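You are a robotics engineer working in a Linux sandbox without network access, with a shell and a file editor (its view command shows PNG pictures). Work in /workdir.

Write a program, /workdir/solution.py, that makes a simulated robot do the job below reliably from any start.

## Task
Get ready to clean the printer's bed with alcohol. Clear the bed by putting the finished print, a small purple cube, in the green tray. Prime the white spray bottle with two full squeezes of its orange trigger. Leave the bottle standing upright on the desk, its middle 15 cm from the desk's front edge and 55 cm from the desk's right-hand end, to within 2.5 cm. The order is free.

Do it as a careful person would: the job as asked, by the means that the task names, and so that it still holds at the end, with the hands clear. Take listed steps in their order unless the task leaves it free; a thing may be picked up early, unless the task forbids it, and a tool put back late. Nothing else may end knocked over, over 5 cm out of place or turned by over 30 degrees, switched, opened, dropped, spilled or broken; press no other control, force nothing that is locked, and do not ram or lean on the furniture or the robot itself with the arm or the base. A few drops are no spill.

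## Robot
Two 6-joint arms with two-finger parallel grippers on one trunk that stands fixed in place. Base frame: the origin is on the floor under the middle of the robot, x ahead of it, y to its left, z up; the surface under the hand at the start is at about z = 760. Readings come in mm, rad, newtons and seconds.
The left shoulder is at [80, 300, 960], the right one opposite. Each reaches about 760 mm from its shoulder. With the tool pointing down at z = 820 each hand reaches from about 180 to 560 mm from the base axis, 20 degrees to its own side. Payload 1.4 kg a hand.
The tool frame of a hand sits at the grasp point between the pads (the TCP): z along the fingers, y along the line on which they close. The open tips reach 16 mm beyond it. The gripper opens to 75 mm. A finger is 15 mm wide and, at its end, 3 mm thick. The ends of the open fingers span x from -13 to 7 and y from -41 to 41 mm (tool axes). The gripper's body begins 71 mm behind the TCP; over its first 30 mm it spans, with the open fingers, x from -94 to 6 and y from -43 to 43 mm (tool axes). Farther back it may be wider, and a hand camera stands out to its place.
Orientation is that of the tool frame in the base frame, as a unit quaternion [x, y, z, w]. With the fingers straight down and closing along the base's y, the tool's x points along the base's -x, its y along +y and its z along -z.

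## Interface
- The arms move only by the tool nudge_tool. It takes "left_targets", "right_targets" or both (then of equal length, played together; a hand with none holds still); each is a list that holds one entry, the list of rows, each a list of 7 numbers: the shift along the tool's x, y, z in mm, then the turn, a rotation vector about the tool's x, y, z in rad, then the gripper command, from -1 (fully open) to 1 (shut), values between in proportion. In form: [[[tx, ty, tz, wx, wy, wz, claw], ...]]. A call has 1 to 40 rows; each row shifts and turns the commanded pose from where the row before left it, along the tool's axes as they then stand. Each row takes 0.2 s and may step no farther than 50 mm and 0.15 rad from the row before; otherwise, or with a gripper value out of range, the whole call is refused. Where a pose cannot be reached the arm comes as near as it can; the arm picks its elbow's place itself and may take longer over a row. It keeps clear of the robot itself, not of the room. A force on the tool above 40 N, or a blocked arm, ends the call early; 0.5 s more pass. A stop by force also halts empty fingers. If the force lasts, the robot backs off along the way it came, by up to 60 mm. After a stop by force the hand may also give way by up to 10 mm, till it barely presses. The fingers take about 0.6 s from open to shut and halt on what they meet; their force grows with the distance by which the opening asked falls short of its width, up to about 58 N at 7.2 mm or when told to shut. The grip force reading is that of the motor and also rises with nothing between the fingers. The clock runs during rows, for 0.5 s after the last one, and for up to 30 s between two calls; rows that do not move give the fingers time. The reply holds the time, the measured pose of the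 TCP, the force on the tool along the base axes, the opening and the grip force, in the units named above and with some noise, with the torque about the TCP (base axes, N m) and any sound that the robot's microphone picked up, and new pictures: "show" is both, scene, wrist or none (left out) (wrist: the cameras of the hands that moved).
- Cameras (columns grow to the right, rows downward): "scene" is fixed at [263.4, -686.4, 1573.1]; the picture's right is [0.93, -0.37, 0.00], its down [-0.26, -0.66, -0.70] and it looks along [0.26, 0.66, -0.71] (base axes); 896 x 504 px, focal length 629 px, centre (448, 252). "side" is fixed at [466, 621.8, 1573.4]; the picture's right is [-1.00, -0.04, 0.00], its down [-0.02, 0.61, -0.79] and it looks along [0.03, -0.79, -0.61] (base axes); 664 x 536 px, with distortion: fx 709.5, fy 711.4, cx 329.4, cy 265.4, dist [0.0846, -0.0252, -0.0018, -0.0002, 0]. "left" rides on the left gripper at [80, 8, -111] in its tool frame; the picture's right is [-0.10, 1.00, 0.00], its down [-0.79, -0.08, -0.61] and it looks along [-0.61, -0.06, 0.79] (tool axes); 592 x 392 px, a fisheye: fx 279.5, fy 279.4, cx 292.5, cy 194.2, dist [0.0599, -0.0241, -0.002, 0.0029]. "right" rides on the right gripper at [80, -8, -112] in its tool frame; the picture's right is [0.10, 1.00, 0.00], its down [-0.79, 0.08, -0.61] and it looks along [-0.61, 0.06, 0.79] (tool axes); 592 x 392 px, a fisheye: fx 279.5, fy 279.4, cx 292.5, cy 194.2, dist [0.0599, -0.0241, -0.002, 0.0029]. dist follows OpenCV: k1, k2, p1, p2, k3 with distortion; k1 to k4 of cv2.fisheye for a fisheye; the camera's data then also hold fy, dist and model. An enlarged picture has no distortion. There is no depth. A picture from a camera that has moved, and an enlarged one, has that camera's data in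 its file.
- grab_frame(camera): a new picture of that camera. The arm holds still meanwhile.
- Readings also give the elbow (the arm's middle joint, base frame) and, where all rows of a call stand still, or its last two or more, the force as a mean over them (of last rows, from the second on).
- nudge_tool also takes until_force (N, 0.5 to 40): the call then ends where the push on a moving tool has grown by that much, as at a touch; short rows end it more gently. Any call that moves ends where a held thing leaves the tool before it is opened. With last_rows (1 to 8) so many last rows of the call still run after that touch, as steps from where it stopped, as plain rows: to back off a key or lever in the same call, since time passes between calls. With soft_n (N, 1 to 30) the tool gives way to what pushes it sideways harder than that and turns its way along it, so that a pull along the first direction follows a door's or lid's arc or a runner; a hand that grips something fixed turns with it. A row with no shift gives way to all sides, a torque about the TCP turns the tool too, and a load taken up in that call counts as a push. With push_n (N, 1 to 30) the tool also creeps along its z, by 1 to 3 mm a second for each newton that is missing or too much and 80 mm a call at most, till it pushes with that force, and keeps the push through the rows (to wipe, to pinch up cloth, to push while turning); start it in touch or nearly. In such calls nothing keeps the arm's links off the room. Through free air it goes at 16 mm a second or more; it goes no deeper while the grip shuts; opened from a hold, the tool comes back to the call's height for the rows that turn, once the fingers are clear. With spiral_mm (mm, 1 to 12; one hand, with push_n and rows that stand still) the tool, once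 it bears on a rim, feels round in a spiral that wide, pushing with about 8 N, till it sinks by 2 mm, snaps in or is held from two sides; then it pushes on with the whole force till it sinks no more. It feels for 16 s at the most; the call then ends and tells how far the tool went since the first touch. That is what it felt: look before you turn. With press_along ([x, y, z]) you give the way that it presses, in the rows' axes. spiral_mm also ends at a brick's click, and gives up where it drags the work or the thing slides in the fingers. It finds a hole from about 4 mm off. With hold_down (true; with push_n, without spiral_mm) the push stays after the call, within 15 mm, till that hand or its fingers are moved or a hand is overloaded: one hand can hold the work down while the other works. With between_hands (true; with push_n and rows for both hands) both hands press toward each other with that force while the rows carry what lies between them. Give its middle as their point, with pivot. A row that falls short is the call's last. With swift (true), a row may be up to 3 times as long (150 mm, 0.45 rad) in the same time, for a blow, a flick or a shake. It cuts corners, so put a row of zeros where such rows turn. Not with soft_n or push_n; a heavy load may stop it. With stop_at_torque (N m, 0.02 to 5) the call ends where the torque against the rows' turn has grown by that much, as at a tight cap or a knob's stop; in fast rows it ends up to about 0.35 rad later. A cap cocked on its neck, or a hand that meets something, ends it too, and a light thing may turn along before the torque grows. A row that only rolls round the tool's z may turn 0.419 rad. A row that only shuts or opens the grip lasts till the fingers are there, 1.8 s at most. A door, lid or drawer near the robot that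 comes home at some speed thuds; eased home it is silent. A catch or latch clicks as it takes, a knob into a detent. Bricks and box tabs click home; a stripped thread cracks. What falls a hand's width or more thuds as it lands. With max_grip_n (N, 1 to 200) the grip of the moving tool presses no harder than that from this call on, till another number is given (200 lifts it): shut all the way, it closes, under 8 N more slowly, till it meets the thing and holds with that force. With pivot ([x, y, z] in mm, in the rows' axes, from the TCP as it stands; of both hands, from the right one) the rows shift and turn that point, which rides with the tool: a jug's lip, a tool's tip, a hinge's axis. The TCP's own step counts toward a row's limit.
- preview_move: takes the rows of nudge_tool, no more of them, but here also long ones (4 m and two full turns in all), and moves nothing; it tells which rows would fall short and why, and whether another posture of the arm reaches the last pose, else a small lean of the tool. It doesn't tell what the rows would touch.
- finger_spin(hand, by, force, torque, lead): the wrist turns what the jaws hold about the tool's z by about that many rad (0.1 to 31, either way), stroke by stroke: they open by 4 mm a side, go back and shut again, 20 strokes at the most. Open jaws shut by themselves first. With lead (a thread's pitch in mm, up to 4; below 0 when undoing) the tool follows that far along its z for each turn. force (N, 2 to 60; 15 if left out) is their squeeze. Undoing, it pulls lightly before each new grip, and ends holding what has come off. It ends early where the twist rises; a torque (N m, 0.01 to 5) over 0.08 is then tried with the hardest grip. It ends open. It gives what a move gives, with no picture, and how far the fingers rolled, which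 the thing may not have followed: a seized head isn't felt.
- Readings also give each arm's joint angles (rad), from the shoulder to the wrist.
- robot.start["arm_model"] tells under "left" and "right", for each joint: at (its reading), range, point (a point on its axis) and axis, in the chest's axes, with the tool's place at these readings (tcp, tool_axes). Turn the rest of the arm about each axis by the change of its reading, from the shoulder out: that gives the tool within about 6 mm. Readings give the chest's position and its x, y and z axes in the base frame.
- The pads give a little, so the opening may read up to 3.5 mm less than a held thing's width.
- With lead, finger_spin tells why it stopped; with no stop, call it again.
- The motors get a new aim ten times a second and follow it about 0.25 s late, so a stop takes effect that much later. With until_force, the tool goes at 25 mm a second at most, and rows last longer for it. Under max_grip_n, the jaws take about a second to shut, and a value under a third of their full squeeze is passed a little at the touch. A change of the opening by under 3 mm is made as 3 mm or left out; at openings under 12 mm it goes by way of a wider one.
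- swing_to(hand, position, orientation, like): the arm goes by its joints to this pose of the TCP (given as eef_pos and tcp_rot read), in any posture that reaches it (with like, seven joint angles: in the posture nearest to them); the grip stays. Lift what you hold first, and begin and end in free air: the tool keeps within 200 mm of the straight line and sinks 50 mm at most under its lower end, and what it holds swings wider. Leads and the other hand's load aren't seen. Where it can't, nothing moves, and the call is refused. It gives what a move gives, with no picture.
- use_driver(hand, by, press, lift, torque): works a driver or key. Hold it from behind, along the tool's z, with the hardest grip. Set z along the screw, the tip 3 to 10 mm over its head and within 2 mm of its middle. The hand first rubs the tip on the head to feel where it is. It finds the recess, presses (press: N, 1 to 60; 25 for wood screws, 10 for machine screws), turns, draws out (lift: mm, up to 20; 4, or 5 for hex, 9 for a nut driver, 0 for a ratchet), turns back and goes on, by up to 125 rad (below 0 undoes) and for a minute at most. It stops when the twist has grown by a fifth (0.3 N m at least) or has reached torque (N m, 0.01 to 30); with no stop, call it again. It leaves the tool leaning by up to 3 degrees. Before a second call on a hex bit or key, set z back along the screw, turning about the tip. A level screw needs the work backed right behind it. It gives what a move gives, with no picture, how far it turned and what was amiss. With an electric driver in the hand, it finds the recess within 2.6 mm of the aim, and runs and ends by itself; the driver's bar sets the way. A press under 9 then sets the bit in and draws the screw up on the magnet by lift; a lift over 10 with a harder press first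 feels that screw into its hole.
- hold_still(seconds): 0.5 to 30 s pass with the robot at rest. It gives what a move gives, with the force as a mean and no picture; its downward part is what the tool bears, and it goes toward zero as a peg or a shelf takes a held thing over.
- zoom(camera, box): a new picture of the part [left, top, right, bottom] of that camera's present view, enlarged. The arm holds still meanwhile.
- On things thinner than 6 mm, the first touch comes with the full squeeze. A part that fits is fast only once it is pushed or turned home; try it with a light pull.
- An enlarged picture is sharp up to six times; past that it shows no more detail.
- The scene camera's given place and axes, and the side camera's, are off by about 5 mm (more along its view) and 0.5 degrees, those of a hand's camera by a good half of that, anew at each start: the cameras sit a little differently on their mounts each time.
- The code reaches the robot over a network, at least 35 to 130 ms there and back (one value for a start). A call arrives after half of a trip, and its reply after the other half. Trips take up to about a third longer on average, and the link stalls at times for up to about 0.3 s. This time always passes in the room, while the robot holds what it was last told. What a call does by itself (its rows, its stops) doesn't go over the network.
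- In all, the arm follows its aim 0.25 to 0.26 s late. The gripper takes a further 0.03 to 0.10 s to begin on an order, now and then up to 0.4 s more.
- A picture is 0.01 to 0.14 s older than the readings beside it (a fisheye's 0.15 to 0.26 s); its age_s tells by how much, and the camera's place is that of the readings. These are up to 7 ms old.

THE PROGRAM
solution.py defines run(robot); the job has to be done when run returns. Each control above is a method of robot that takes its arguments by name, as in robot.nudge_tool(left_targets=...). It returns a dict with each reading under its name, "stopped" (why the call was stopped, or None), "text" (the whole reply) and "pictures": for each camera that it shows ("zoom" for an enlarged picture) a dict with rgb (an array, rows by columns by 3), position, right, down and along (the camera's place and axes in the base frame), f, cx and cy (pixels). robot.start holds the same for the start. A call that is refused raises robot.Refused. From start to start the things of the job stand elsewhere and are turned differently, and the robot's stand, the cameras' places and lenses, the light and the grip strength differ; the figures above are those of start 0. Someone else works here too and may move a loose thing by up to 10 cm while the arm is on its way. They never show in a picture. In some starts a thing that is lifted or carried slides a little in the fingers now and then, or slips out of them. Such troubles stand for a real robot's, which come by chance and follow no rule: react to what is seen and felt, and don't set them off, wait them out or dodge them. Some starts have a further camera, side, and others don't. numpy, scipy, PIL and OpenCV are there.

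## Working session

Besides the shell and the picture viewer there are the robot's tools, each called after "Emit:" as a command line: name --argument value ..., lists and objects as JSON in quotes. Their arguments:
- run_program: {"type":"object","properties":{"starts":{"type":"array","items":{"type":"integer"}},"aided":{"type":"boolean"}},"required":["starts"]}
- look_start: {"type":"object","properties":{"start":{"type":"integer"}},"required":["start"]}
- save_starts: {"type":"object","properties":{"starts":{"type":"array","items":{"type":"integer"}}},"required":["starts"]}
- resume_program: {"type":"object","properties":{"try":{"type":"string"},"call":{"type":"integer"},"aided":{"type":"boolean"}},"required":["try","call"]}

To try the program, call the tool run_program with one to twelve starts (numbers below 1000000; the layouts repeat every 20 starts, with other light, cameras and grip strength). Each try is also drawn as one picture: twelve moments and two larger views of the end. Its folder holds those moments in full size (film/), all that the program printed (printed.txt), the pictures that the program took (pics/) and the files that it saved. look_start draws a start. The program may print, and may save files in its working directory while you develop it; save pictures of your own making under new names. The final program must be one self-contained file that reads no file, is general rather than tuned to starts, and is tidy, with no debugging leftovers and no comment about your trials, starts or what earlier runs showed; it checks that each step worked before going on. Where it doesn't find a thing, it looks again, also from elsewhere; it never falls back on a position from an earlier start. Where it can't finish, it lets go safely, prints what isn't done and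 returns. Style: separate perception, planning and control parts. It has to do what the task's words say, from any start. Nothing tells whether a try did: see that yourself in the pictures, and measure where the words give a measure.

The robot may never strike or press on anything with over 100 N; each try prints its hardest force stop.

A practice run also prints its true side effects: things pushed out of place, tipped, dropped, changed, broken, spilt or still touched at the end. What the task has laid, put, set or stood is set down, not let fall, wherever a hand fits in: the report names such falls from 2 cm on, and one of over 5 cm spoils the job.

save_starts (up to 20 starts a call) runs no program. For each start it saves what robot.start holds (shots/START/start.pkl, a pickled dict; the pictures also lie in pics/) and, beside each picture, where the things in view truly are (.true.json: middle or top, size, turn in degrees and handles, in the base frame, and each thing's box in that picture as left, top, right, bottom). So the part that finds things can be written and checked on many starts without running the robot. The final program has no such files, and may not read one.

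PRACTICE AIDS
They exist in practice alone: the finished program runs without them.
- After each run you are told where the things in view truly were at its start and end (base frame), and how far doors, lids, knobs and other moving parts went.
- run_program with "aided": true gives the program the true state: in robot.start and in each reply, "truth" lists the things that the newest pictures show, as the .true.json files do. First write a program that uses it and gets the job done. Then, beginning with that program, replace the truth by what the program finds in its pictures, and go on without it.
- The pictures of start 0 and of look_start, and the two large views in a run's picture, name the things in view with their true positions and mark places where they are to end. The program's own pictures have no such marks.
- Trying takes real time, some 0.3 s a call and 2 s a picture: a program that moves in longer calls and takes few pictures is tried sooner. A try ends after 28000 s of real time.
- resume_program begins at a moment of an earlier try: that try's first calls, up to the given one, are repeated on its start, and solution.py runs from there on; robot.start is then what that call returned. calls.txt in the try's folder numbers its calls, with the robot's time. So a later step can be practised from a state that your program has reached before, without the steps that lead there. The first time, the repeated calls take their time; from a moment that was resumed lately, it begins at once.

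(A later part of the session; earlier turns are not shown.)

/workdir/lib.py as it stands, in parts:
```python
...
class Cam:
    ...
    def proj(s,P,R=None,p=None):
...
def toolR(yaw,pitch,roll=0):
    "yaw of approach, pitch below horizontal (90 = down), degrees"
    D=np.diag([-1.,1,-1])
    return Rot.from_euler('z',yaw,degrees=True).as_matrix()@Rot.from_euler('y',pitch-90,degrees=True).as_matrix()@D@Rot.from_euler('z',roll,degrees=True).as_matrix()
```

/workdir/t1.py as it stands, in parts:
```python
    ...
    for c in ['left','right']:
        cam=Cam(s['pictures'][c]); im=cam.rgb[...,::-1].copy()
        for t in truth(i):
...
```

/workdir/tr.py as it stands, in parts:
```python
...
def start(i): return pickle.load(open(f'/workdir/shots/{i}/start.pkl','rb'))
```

View /workdir/pics/a.png

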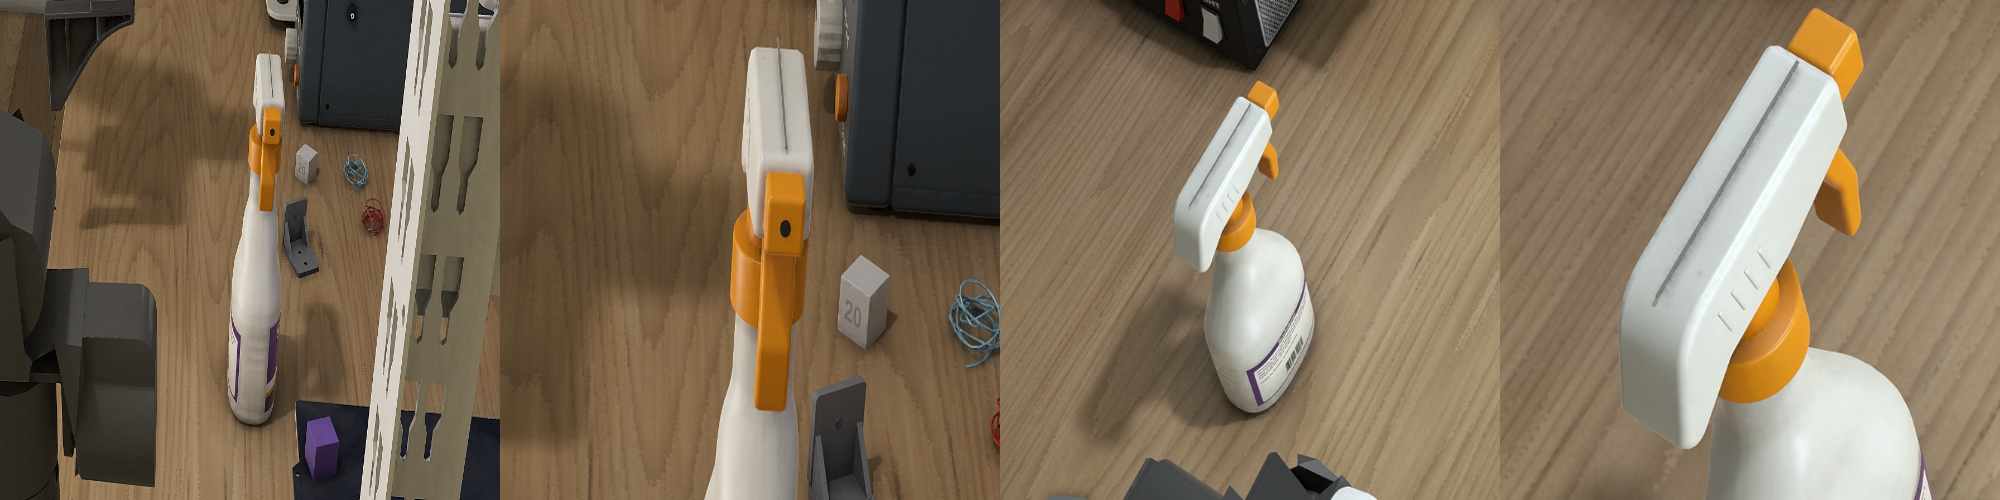

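View /workdir/pics/b.png

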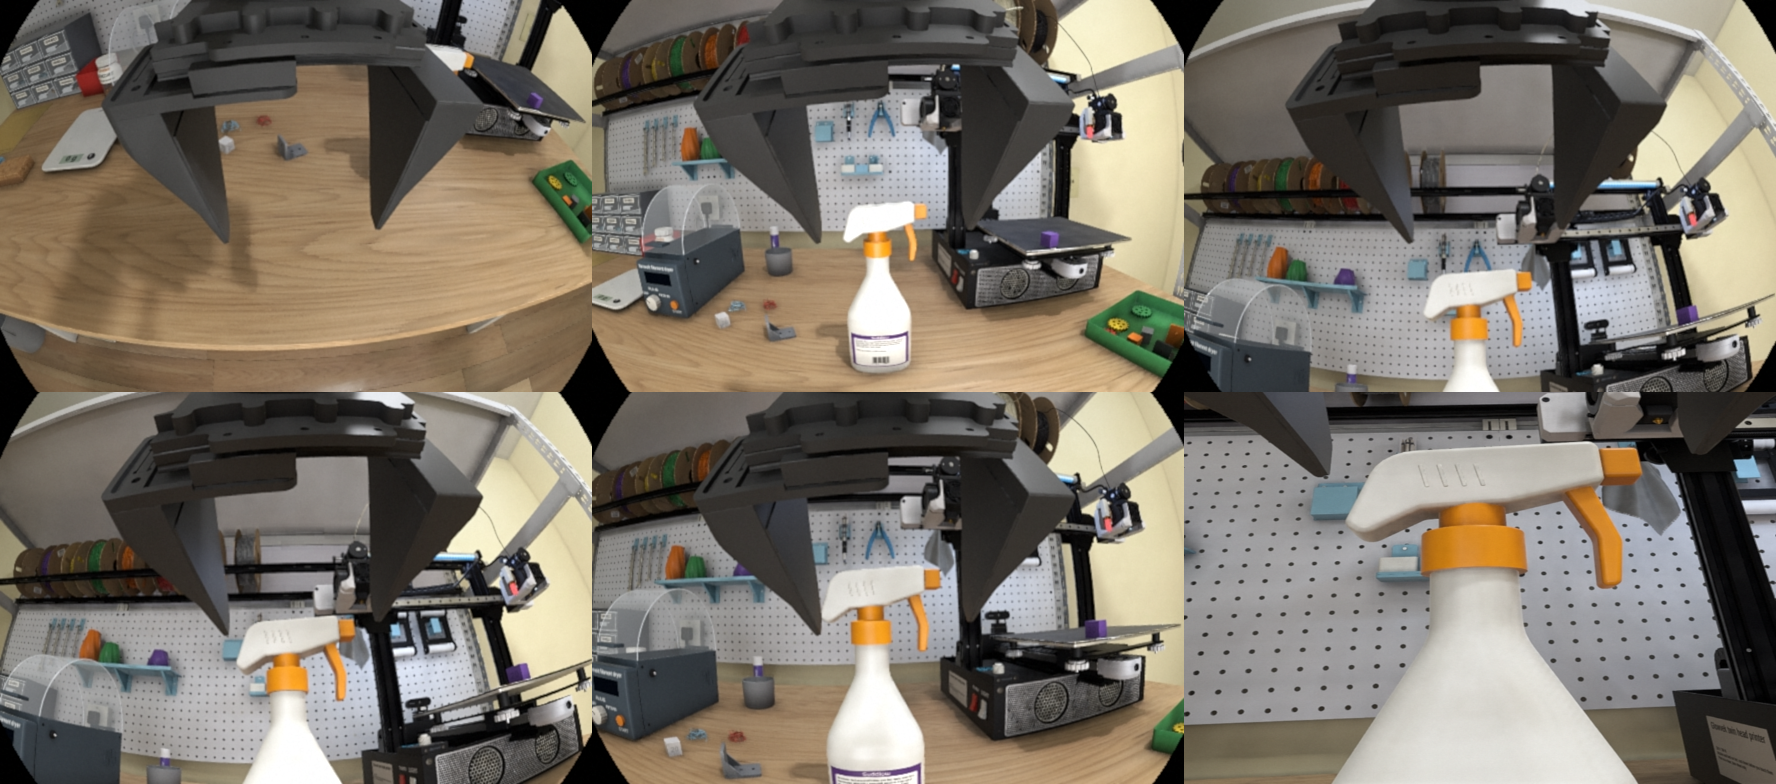

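```bash
cd /workdir; cat > t2.py <<'E'
from lib import *
L=pickle.load(open('runs/002_start12/log.pkl','rb'))
ims=[]
for p in [L[9]['pictures']['left'],L[-1]['pictures']['left'],L[-2]['pictures']['zoom']]:
    cam=Cam(p); s=4
    Y,Z=np.meshgrid(121+80-np.arange(160*s)/s,1000-np.arange(260*s)/s)
    uv=cam.proj(np.stack([Y*0+628,Y,Z],-1)).astype(np.float32)
    im=cv2.remap(cam.rgb[...,::-1],uv[...,0],uv[...,1],cv2.INTER_CUBIC)
    for k in range(0,160,10): cv2.line(im,(k*s,0),(k*s,2000),(0,255,0) if k!=80 else (255,0,0),1); cv2.putText(im,str(80-k),(k*s+2,12),0,.35,(0,0,255))
    for k in range(0,260,10): cv2.line(im,(0,k*s),(2000,k*s),(0,255,0),1); cv2.putText(im,str(240-k),(2,k*s-2),0,.4,(0,0,255))
    for y,z in[(94,963),(83,935),(71.5,985),(170.5,985)]: cv2.circle(im,(int((201-y)*s),int((1000-z)*s)),4,(255,0,255),-1)
    ims.append(im)
cv2.imwrite('pics/a.png',np.hstack(ims))
E
python3 t2.py
```

```text
(no output)
```

View /workdir/pics/a.png

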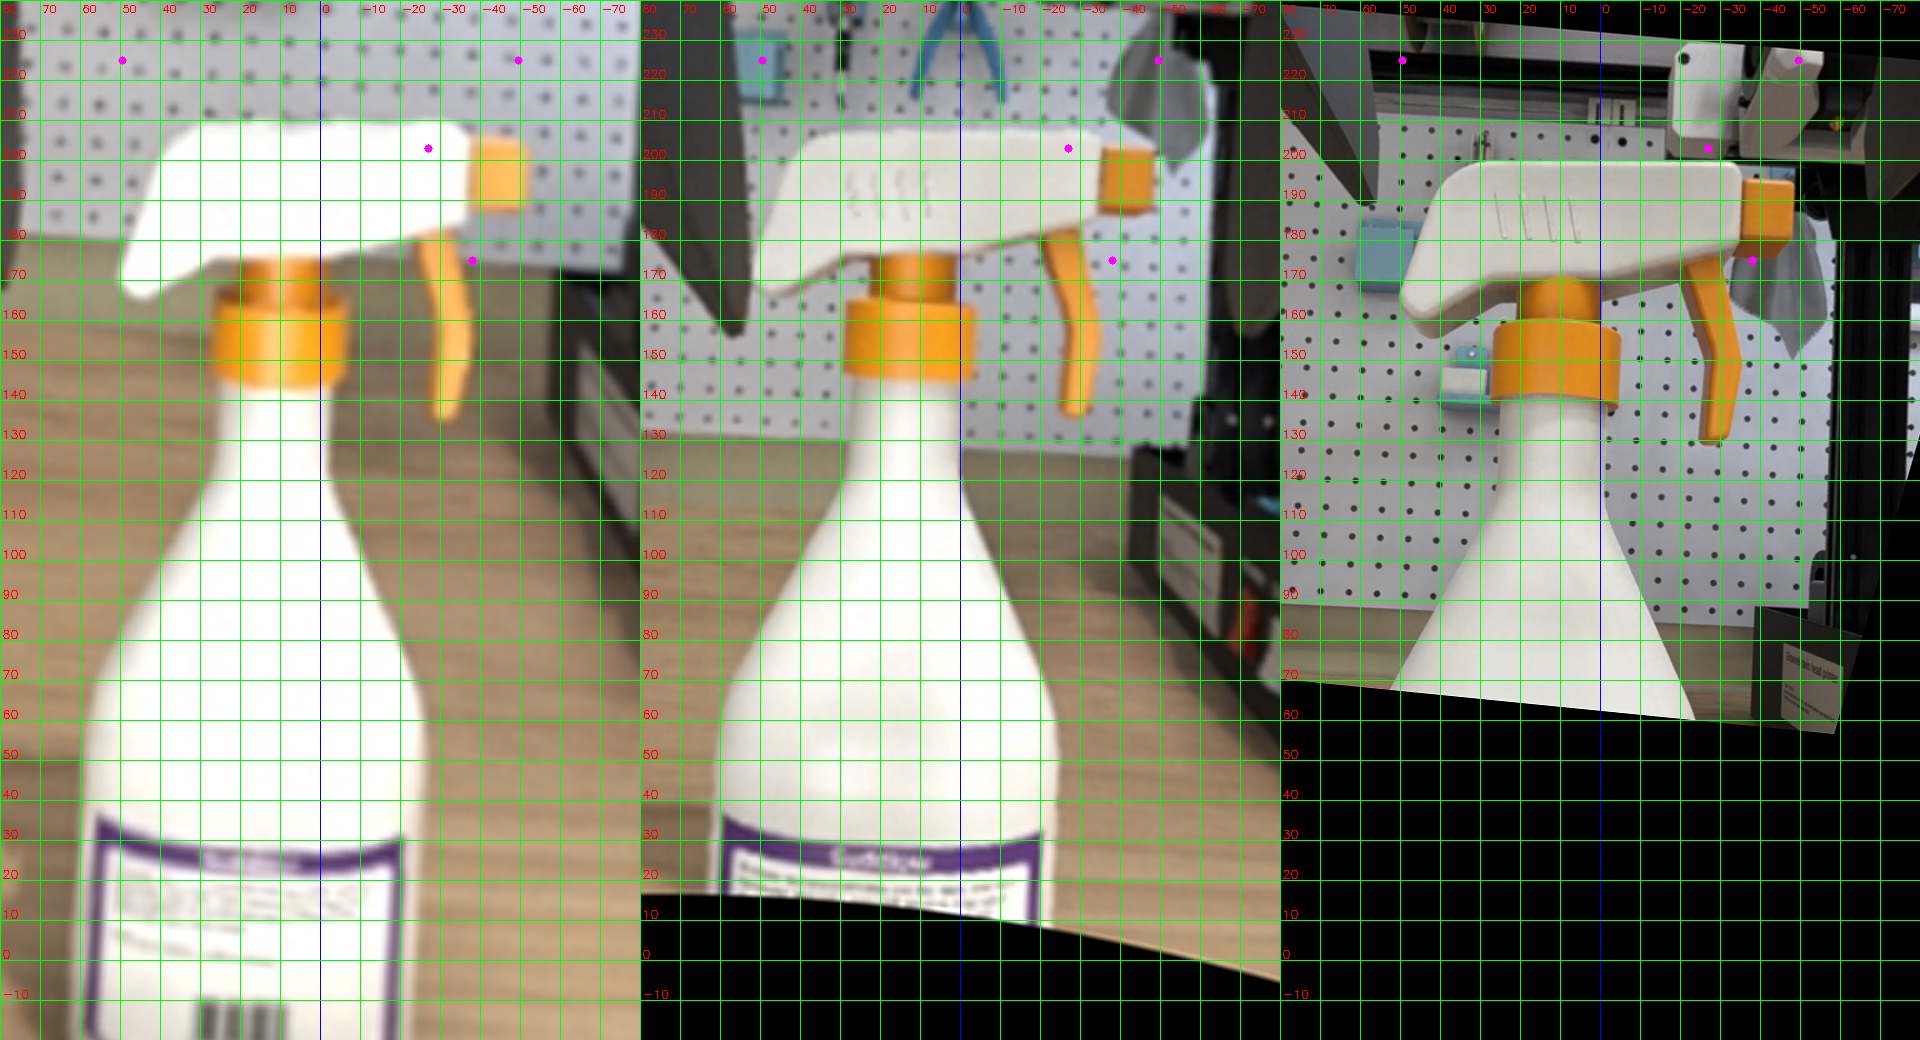

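```bash
cd /workdir; cat > exp.py <<'E'
from lib import *
import pickle
def pose(r,h): return np.array(r[h+'_eef_pos']),Rot.from_quat(r[h+'_tcp_rot']).as_matrix()
def rows(p0,R0,p1,R1,g,step=25,ang=.1):
    w=Rot.from_matrix(R0.T@R1).as_rotvec(); n=max(1,int(np.ceil(max(np.linalg.norm(p1-p0)/step,np.linalg.norm(w)/ang))))
    out=[];R=R0
    for i in range(n):
        out.append([*map(float,R.T@(p1-p0)/n),*map(float,w/n),g]); R=R@Rot.from_rotvec(w/n).as_matrix()
    return out
class X:
    def __init__(s,robot):
        s.robot=robot; s.r=robot.start; s.LOG=[s.r]; s.cmd={h:pose(s.r,h) for h in('left','right')}; s.g={'left':-1,'right':-1}
    def go(s,h,p,R=None,g=None,show='none',step=25,wait=0,**k):
        p=np.array(p,float); R=s.cmd[h][1] if R is None else R
        if g is not None: s.g[h]=g
        r=s.robot.nudge_tool(**{h+'_targets':[rows(*s.cmd[h],p,R,s.g[h],step)+[[0]*6+[s.g[h]]]*wait]},show=show,**k); s.cmd[h]=(p,R); s.LOG.append(r); s.r=r
        pp,RR=pose(r,h); print(len(s.LOG)-1,r['t'],h,p.round(),np.round(pp-p,1),np.round(np.degrees(Rot.from_matrix(RR@R.T).as_rotvec()),1),'F',r[h+'_wrist_force'],'w',r[h+'_gripper_width'],r[h+'_gripper_force'],r['stopped'] or ''); return r
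    def zoom(s,c,box):
        r=s.robot.zoom(camera=c,box=[int(b) for b in box]); s.LOG.append(r); return r
    def grab(s,c):
        r=s.robot.grab_frame(camera=c); s.LOG.append(r); return r
    def zoomat(s,c,P,h):
        cam=Cam(s.robot.start['pictures'][c]); u=cam.proj(P); k=h*cam.f[0]/np.linalg.norm(cam.p-P)
        return s.zoom(c,[u[0]-k,u[1]-k,u[0]+k,u[1]+k])
    def save(s): pickle.dump(s.LOG,open('log.pkl','wb'))
E
cat > solution.py <<'E'
import sys,os; sys.path.insert(0,'/workdir')
from exp import *
def run(robot):
    x=X(robot); cam=Cam(robot.start['pictures']['scene'])
    p=np.array([380,-230,900.]); 
    y=p+[40,-40,60]-cam.p; y/=np.linalg.norm(y); xx=np.array([-1.,0,0]); xx-=y*(xx@y); xx/=np.linalg.norm(xx)
    R=np.array([xx,y,np.cross(xx,y)]).T
    R=np.array([xx,y,np.cross(xx,y)]).T
    p=np.array([380,-380,900.]); y=p+[40,40,60]-cam.p; y/=np.linalg.norm(y); xx=np.array([-1.,0,0]); xx-=y*(xx@y); xx/=np.linalg.norm(xx);R=np.array([xx,y,np.cross(xx,y)]).T
    print(R)
    for roll in [0,90]:
        RR=R@Rot.from_euler('z',roll,degrees=True).as_matrix()
        x.go('right',p,RR); x.zoomat('scene',p+RR@[-20,0,-90],150)
    x.go('right',p,RR,g=0.4,wait=3); x.zoomat('scene',p+RR@[-20,0,-90],150)
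    x.save()
E
```

```text
(no output)
```

Emit:
run_program --starts '[1]'

```text
start 1: the program crashed; ended at 4 s after 2 calls; force stops 0; side effects: none; picture: runs/003_start1/film.png
truly, at the start (base frame, mm): test cube middle [691.0, -209.0, 918.0], turned -84.0 degrees; finished parts tray middle [616.0, -211.0, 775.0], turned -53.0 degrees; alcohol spray trigger middle [669.0, 2.0, 940.0], turned to -0.0 degrees (shut 0.0, open 20.0); alcohol spray middle [669.0, 33.0, 872.0], turned 90.0 degrees; oak desk middle [796.0, 345.0, 380.0], turned -90.0 degrees; printed bracket middle [540.0, -196.0, 782.0], turned -53.0 degrees; printed bracket middle [583.0, -246.0, 782.0], turned -41.0 degrees; test cube middle [594.0, -188.0, 774.0], turned -36.0 degrees; test cube middle [577.0, -155.0, 774.0], turned -53.0 degrees; front right levelling wheel middle [680.0, -335.0, 875.0], turned to -0.0 degrees (shut -1080.0, open 1080.0); printed gear middle [613.0, -121.0, 767.0], turned -53.0 degrees; printed gear middle [644.0, -155.0, 767.0], turned -33.0 degrees; front left levelling wheel middle [680.0, -163.0, 875.0], turned to -0.0 degrees (shut -1080.0, open 1080.0); printed gear middle [688.0, -228.0, 767.0], turned -13.0 degrees; printed bracket middle [695.0, 240.0, 778.0], turned -66.0 degrees; test cube middle [710.0, 358.0, 770.0], turned -39.0 degrees
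truly, at the end (base frame, mm): test cube middle [691.0, -209.0, 918.0], turned -84.0 degrees; finished parts tray middle [616.0, -211.0, 775.0], turned -53.0 degrees; alcohol spray trigger middle [669.0, 2.0, 940.0], turned to -0.0 degrees (shut 0.0, open 20.0); alcohol spray middle [669.0, 33.0, 872.0], turned 90.0 degrees; oak desk middle [796.0, 345.0, 380.0], turned -90.0 degrees; printed bracket middle [583.0, -246.0, 782.0], turned -41.0 degrees; printed bracket middle [540.0, -196.0, 782.0], turned -53.0 degrees; front right levelling wheel middle [680.0, -335.0, 875.0], turned to -0.0 degrees (shut -1080.0, open 1080.0); test cube middle [594.0, -188.0, 774.0], turned -36.0 degrees; test cube middle [577.0, -155.0, 774.0], turned -53.0 degrees; printed bracket middle [695.0, 240.0, 778.0], turned -66.0 degrees; test cube middle [710.0, 358.0, 770.0], turned -39.0 degrees; dryer start key middle [702.0, 457.0, 793.0], slid to -0.0 (shut 0.0, open 2.0); printed gear middle [688.0, -228.0, 767.0], turned -13.0 degrees; front left levelling wheel middle [680.0, -163.0, 875.0], turned to -0.0 degrees (shut -1080.0, open 1080.0); printed gear middle [644.0, -155.0, 767.0], turned -33.0 degrees
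truly, parts that move: alcohol spray trigger turns from 0 (shut) to 20 (open) degrees: -0 at the start, -0 to -0 on the way, -0 at the end; front right levelling wheel turns from -1080 (shut) to 1080 (open) degrees: -0 at the start, -0 to -0 on the way, -0 at the end; front left levelling wheel turns from -1080 (shut) to 1080 (open) degrees: -0 at the start, -0 to -0 on the way, -0 at the end; dryer start key slides from 0 (shut) to 2 (open) mm: -0 at the start, -0 to -0 on the way, -0 at the end
[[-0.96863097  0.24850363  0.        ]
 [ 0.03362037  0.13104732 -0.99080587]
 [-0.24621885 -0.95972525 -0.13529128]]
1 3.6 right [ 380. -380.  900.] [ 2.   3.5 -2.7] [ 4.9 -1.   0.4] F [-4.5, -3.2, 1.2] w 74.9 0.0 
Traceback (most recent call last):
  File "solution.py", line 13, in run
    x.go('right',p,RR); x.zoomat('scene',p+RR@[-20,0,-90],150)
                        ~~~~~~~~^^^^^^^^^^^^^^^^^^^^^^^^^^^^^^
  File "/workdir/exp.py", line 24, in zoomat
    return s.zoom(c,[u[0]-k,u[1]-k,u[0]+k,u[1]+k])
           ~~~~~~^^^^^^^^^^^^^^^^^^^^^^^^^^^^^^^^^
  File "/workdir/exp.py", line 19, in zoom
    r=s.robot.zoom(camera=c,box=[int(b) for b in box]); s.LOG.append(r); return r
Refused: 563 is not a number from 0 to 504
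```

```bash
cd /workdir; python3 - <<'E'
s=open('exp.py').read()
s=s.replace("return s.zoom(c,[u[0]-k,u[1]-k,u[0]+k,u[1]+k])","H,W=cam.rgb.shape[:2]; return s.zoom(c,[max(0,u[0]-k),max(0,u[1]-k),min(W,u[0]+k),min(H,u[1]+k)])")
open('exp.py','w').write(s)
E
cat > solution.py <<'E'
import sys,os; sys.path.insert(0,'/workdir')
from exp import *
def run(robot):
    x=X(robot); cam=Cam(robot.start['pictures']['scene'])
    p=np.array([380,-330,920.]); y=p+[40,20,60]-cam.p; y/=np.linalg.norm(y); xx=np.array([-1.,0,0]); xx-=y*(xx@y); xx/=np.linalg.norm(xx);R=np.array([xx,y,np.cross(xx,y)]).T
    for roll in [0,90]:
        RR=R@Rot.from_euler('z',roll,degrees=True).as_matrix()
        x.go('right',p,RR); x.zoomat('scene',p+RR@[-20,0,-95],130)
    x.go('right',p,RR,g=0.4,wait=3); x.zoomat('scene',p+RR@[-20,0,-95],130)
    x.save()
E
```

```text
(no output)
```

Emit:
run_program --starts '[12]' --aided true

```text
start 12: the program ran to its end; ended at 8 s after 6 calls; force stops 0; side effects: none; picture: runs/004_start12/film.png
truly, at the start (base frame, mm): test cube middle [664.0, -132.0, 918.0], turned -163.0 degrees; finished parts tray middle [557.0, -312.0, 775.0], turned -76.0 degrees; alcohol spray trigger middle [628.0, 90.0, 940.0], turned to -0.0 degrees (shut 0.0, open 20.0); alcohol spray middle [628.0, 121.0, 872.0], turned 90.0 degrees; oak desk middle [796.0, 395.0, 380.0], turned -90.0 degrees; printed bracket middle [493.0, -268.0, 782.0], turned -76.0 degrees; printed bracket middle [513.0, -331.0, 782.0], turned -64.0 degrees; test cube middle [545.0, -282.0, 774.0], turned -59.0 degrees; test cube middle [543.0, -245.0, 774.0], turned -76.0 degrees; printed gear middle [589.0, -228.0, 767.0], turned -76.0 degrees; printed gear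 middle [604.0, -271.0, 767.0], turned -56.0 degrees; printed gear middle [617.0, -356.0, 767.0], turned -36.0 degrees; front right levelling wheel middle [680.0, -285.0, 875.0], turned to -0.0 degrees (shut -1080.0, open 1080.0); printed bracket middle [695.0, 290.0, 778.0], turned -66.0 degrees; front left levelling wheel middle [680.0, -113.0, 875.0], turned to -0.0 degrees (shut -1080.0, open 1080.0); test cube middle [710.0, 408.0, 770.0], turned -39.0 degrees
truly, at the end (base frame, mm): test cube middle [664.0, -132.0, 918.0], turned -163.0 degrees; finished parts tray middle [557.0, -312.0, 775.0], turned -76.0 degrees; alcohol spray trigger middle [628.0, 90.0, 940.0], turned to -0.0 degrees (shut 0.0, open 20.0); alcohol spray middle [628.0, 121.0, 872.0], turned 90.0 degrees; oak desk middle [796.0, 395.0, 380.0], turned -90.0 degrees; printed bracket middle [493.0, -268.0, 782.0], turned -76.0 degrees; printed bracket middle [513.0, -331.0, 782.0], turned -64.0 degrees; test cube middle [545.0, -282.0, 774.0], turned -59.0 degrees; test cube middle [543.0, -245.0, 774.0], turned -76.0 degrees; printed gear middle [589.0, -228.0, 767.0], turned -76.0 degrees; printed gear middle [604.0, -271.0, 767.0], turned -56.0 degrees; printed gear middle [617.0, -356.0, 767.0], turned -36.0 degrees; front right levelling wheel middle [680.0, -285.0, 875.0], turned to -0.0 degrees (shut -1080.0, open 1080.0); printed bracket middle [695.0, 290.0, 778.0], turned -66.0 degrees; test cube middle [710.0, 408.0, 770.0], turned -39.0 degrees; front left levelling wheel middle [680.0, -113.0, 875.0], turned to -0.0 degrees (shut -1080.0, open 1080.0)
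truly, parts that move: alcohol spray trigger turns from 0 (shut) to 20 (open) degrees: -0 at the start, -0 to -0 on the way, -0 at the end; front right levelling wheel turns from -1080 (shut) to 1080 (open) degrees: -0 at the start, -0 to -0 on the way, -0 at the end; front left levelling wheel turns from -1080 (shut) to 1080 (open) degrees: -0 at the start, -0 to -0 on the way, -0 at the end
1 2.2 right [ 380. -330.  920.] [-0.1 -0.7  0.6] [ 0.4  0.  -0.1] F [-3.3, -1.2, -0.3] w 75.1 0.1 
3 6.0 right [ 380. -330.  920.] [-0.3  1.9 -1.8] [0.1 0.6 0.6] F [2.0, 1.7, -1.0] w 75.1 0.0 
5 7.8 right [ 380. -330.  920.] [-0.2  1.4 -1.8] [0.1 0.3 0.1] F [2.9, 1.4, 0.6] w 22.8 0.0
```

```bash
cd /workdir; cat > t2.py <<'E'
from exp import *
L=pickle.load(open('runs/004_start12/log.pkl','rb'))
ims=[]
for i,ax in [(1,0),(3,1),(5,1)]:
    cam=Cam(L[i+1]['pictures']['zoom']); s=3.4; p,R=pose(L[i],'right')
    w=260 if ax==0 else 150
    A,Z=np.meshgrid(w/2-np.arange(int(w*s))/s,-240+np.arange(int(280*s))/s)
    uv=cam.proj(p+A[...,None]*R[:,ax]+Z[...,None]*R[:,2]).astype(np.float32)
    im=cv2.remap(cam.rgb[...,::-1],uv[...,0],uv[...,1],cv2.INTER_CUBIC); im=(255*(im/255.)**.6).astype(np.uint8)
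    for k in range(-120,130,20):
        u=int((w/2-k)*s); cv2.line(im,(u,0),(u,2000),(0,200,0) if k else (255,0,0),1); cv2.putText(im,str(k),(u+2,12),0,.4,(0,0,255))
    for k in range(0,280,20): cv2.line(im,(0,int(k*s)),(2000,int(k*s)),(0,200,0),1); cv2.putText(im,str(k-240),(2,int(k*s)-2),0,.4,(0,0,255))
    ims.append(im)
cv2.imwrite('pics/a.png',np.hstack(ims))
E
python3 t2.py
```

```text
(no output)
```

View /workdir/pics/a.png

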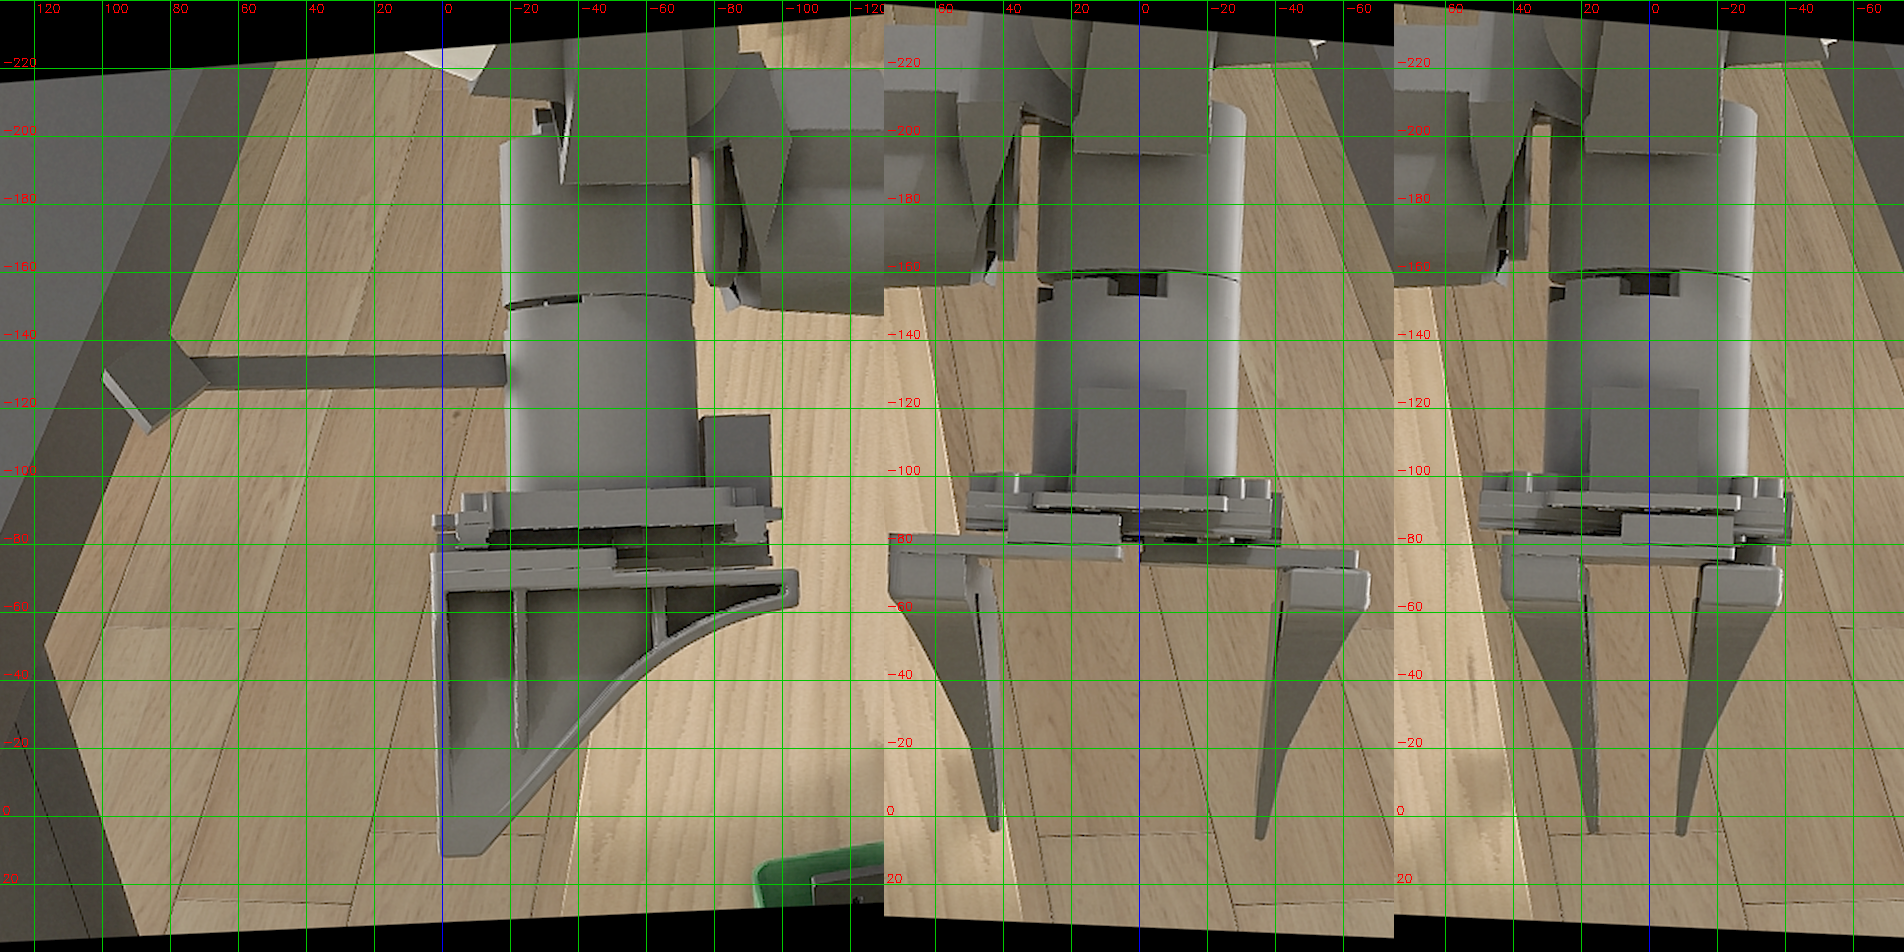

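```bash
cd /workdir; df -h . | tail -1; cat > solution.py <<'E'
import sys,os; sys.path.insert(0,'/workdir')
from exp import *
def run(robot):
    x=X(robot); known={}
    def upd():
        for t in x.r['truth']:
            n=t['name']
            if n=='test cube' and t['centre'][2]<850: continue
            if n in known and np.abs(np.array(known[n]['centre'])-t['centre']).max()>3 and n in('test cube','alcohol spray','finished parts tray'): print('MOVED',n,known[n]['centre'],known[n]['yaw'],t['centre'],t['yaw'])
            known[n]=t
    upd(); C=lambda n: np.array(known[n]['centre'])
    K={h:Kin(robot.start['arm_model'][h]) for h in('left','right')}
    def snap(h,tag,P=None,half=0):
        x.r=x.grab(h); x.r['tag']=tag; upd(); x.r['known']=dict(known)
        if P is not None:
            cam=Cam(x.r['pictures'][h]); u=cam.proj(P); k=half*280/np.linalg.norm(P-cam.p)
            r=x.zoom(h,[max(0,u[0]-k),max(0,u[1]-k),min(592,u[0]+k),min(392,u[1]+k)]); r['tag']=tag+'_z'; r['known']=dict(known)
    def campose(c,yaw,pitch):
        R=toolR(yaw,pitch); return np.array(c,float)-R@[80,0,-111],R
    def lookat(h,T,rng,deps,off):
        b=np.array([60,300 if h=='left' else -300]); az=np.arctan2(T[1]-b[1],T[0]-b[0])
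        for d in deps:
            a=np.radians(d); c=T-rng*np.array([np.cos(a)*np.cos(az),np.cos(a)*np.sin(az),-np.sin(a)])
            p,R=campose(c,np.degrees(az),d+37.7-off)
            if K[h].ik(p+[12,0,12],R,[0,.6,0,1.2,.5,1.57,0])[1]<1: return p,R
    x.go('left',x.cmd['left'][0]+[0,0,150]); x.go('left',[300,330,1060],toolR(0,60))
    front=C('oak desk')[0]-416
    x.go('right',*campose([min(front-35,350),-230,1140],0,90),wait=1); snap('right','over')
    x.go('right',*lookat('right',C('finished parts tray'),400,range(75,30,-5),17),wait=1); snap('right','tray',C('finished parts tray'),150)
    x.go('right',*campose([400,-200,1130],10,60),wait=1); snap('right','bed')
    for k in range(2):
        c=C('test cube'); az=np.degrees(np.arctan2(c[1]+300,c[0]-60))
        for pitch in range(45,10,-5):
            if K['right'].ik(c+[15,0,50],toolR(az,pitch),[0,1.2,0,1,0,1.57,0])[1]<1: break
        x.go('right',c+([-60,0,100],[-10,0,50])[k],toolR(az,pitch),wait=1); snap('right','cube%d'%k,C('test cube'),40)
    x.go('right',c+[-100,0,120]);x.go('right',*campose([min(front-35,350),-230,1140],0,90))
    for k in range(3):
        b=C('alcohol spray')+[0,10,44]
        if k==0: x.go('left',[min(b[0]-140,450),b[1],1020],toolR(0,40),wait=1)
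        else: x.go('left',b+[(0,-80,-45)[k],0,0],toolR(0,3),wait=1)
        snap('left','bottle%d'%k,C('alcohol spray')+[0,0,55],85)
    snap('right','over2')
    x.save()
E
```

```text
/dev/vda        252G  1.6G   80G   2% /
```

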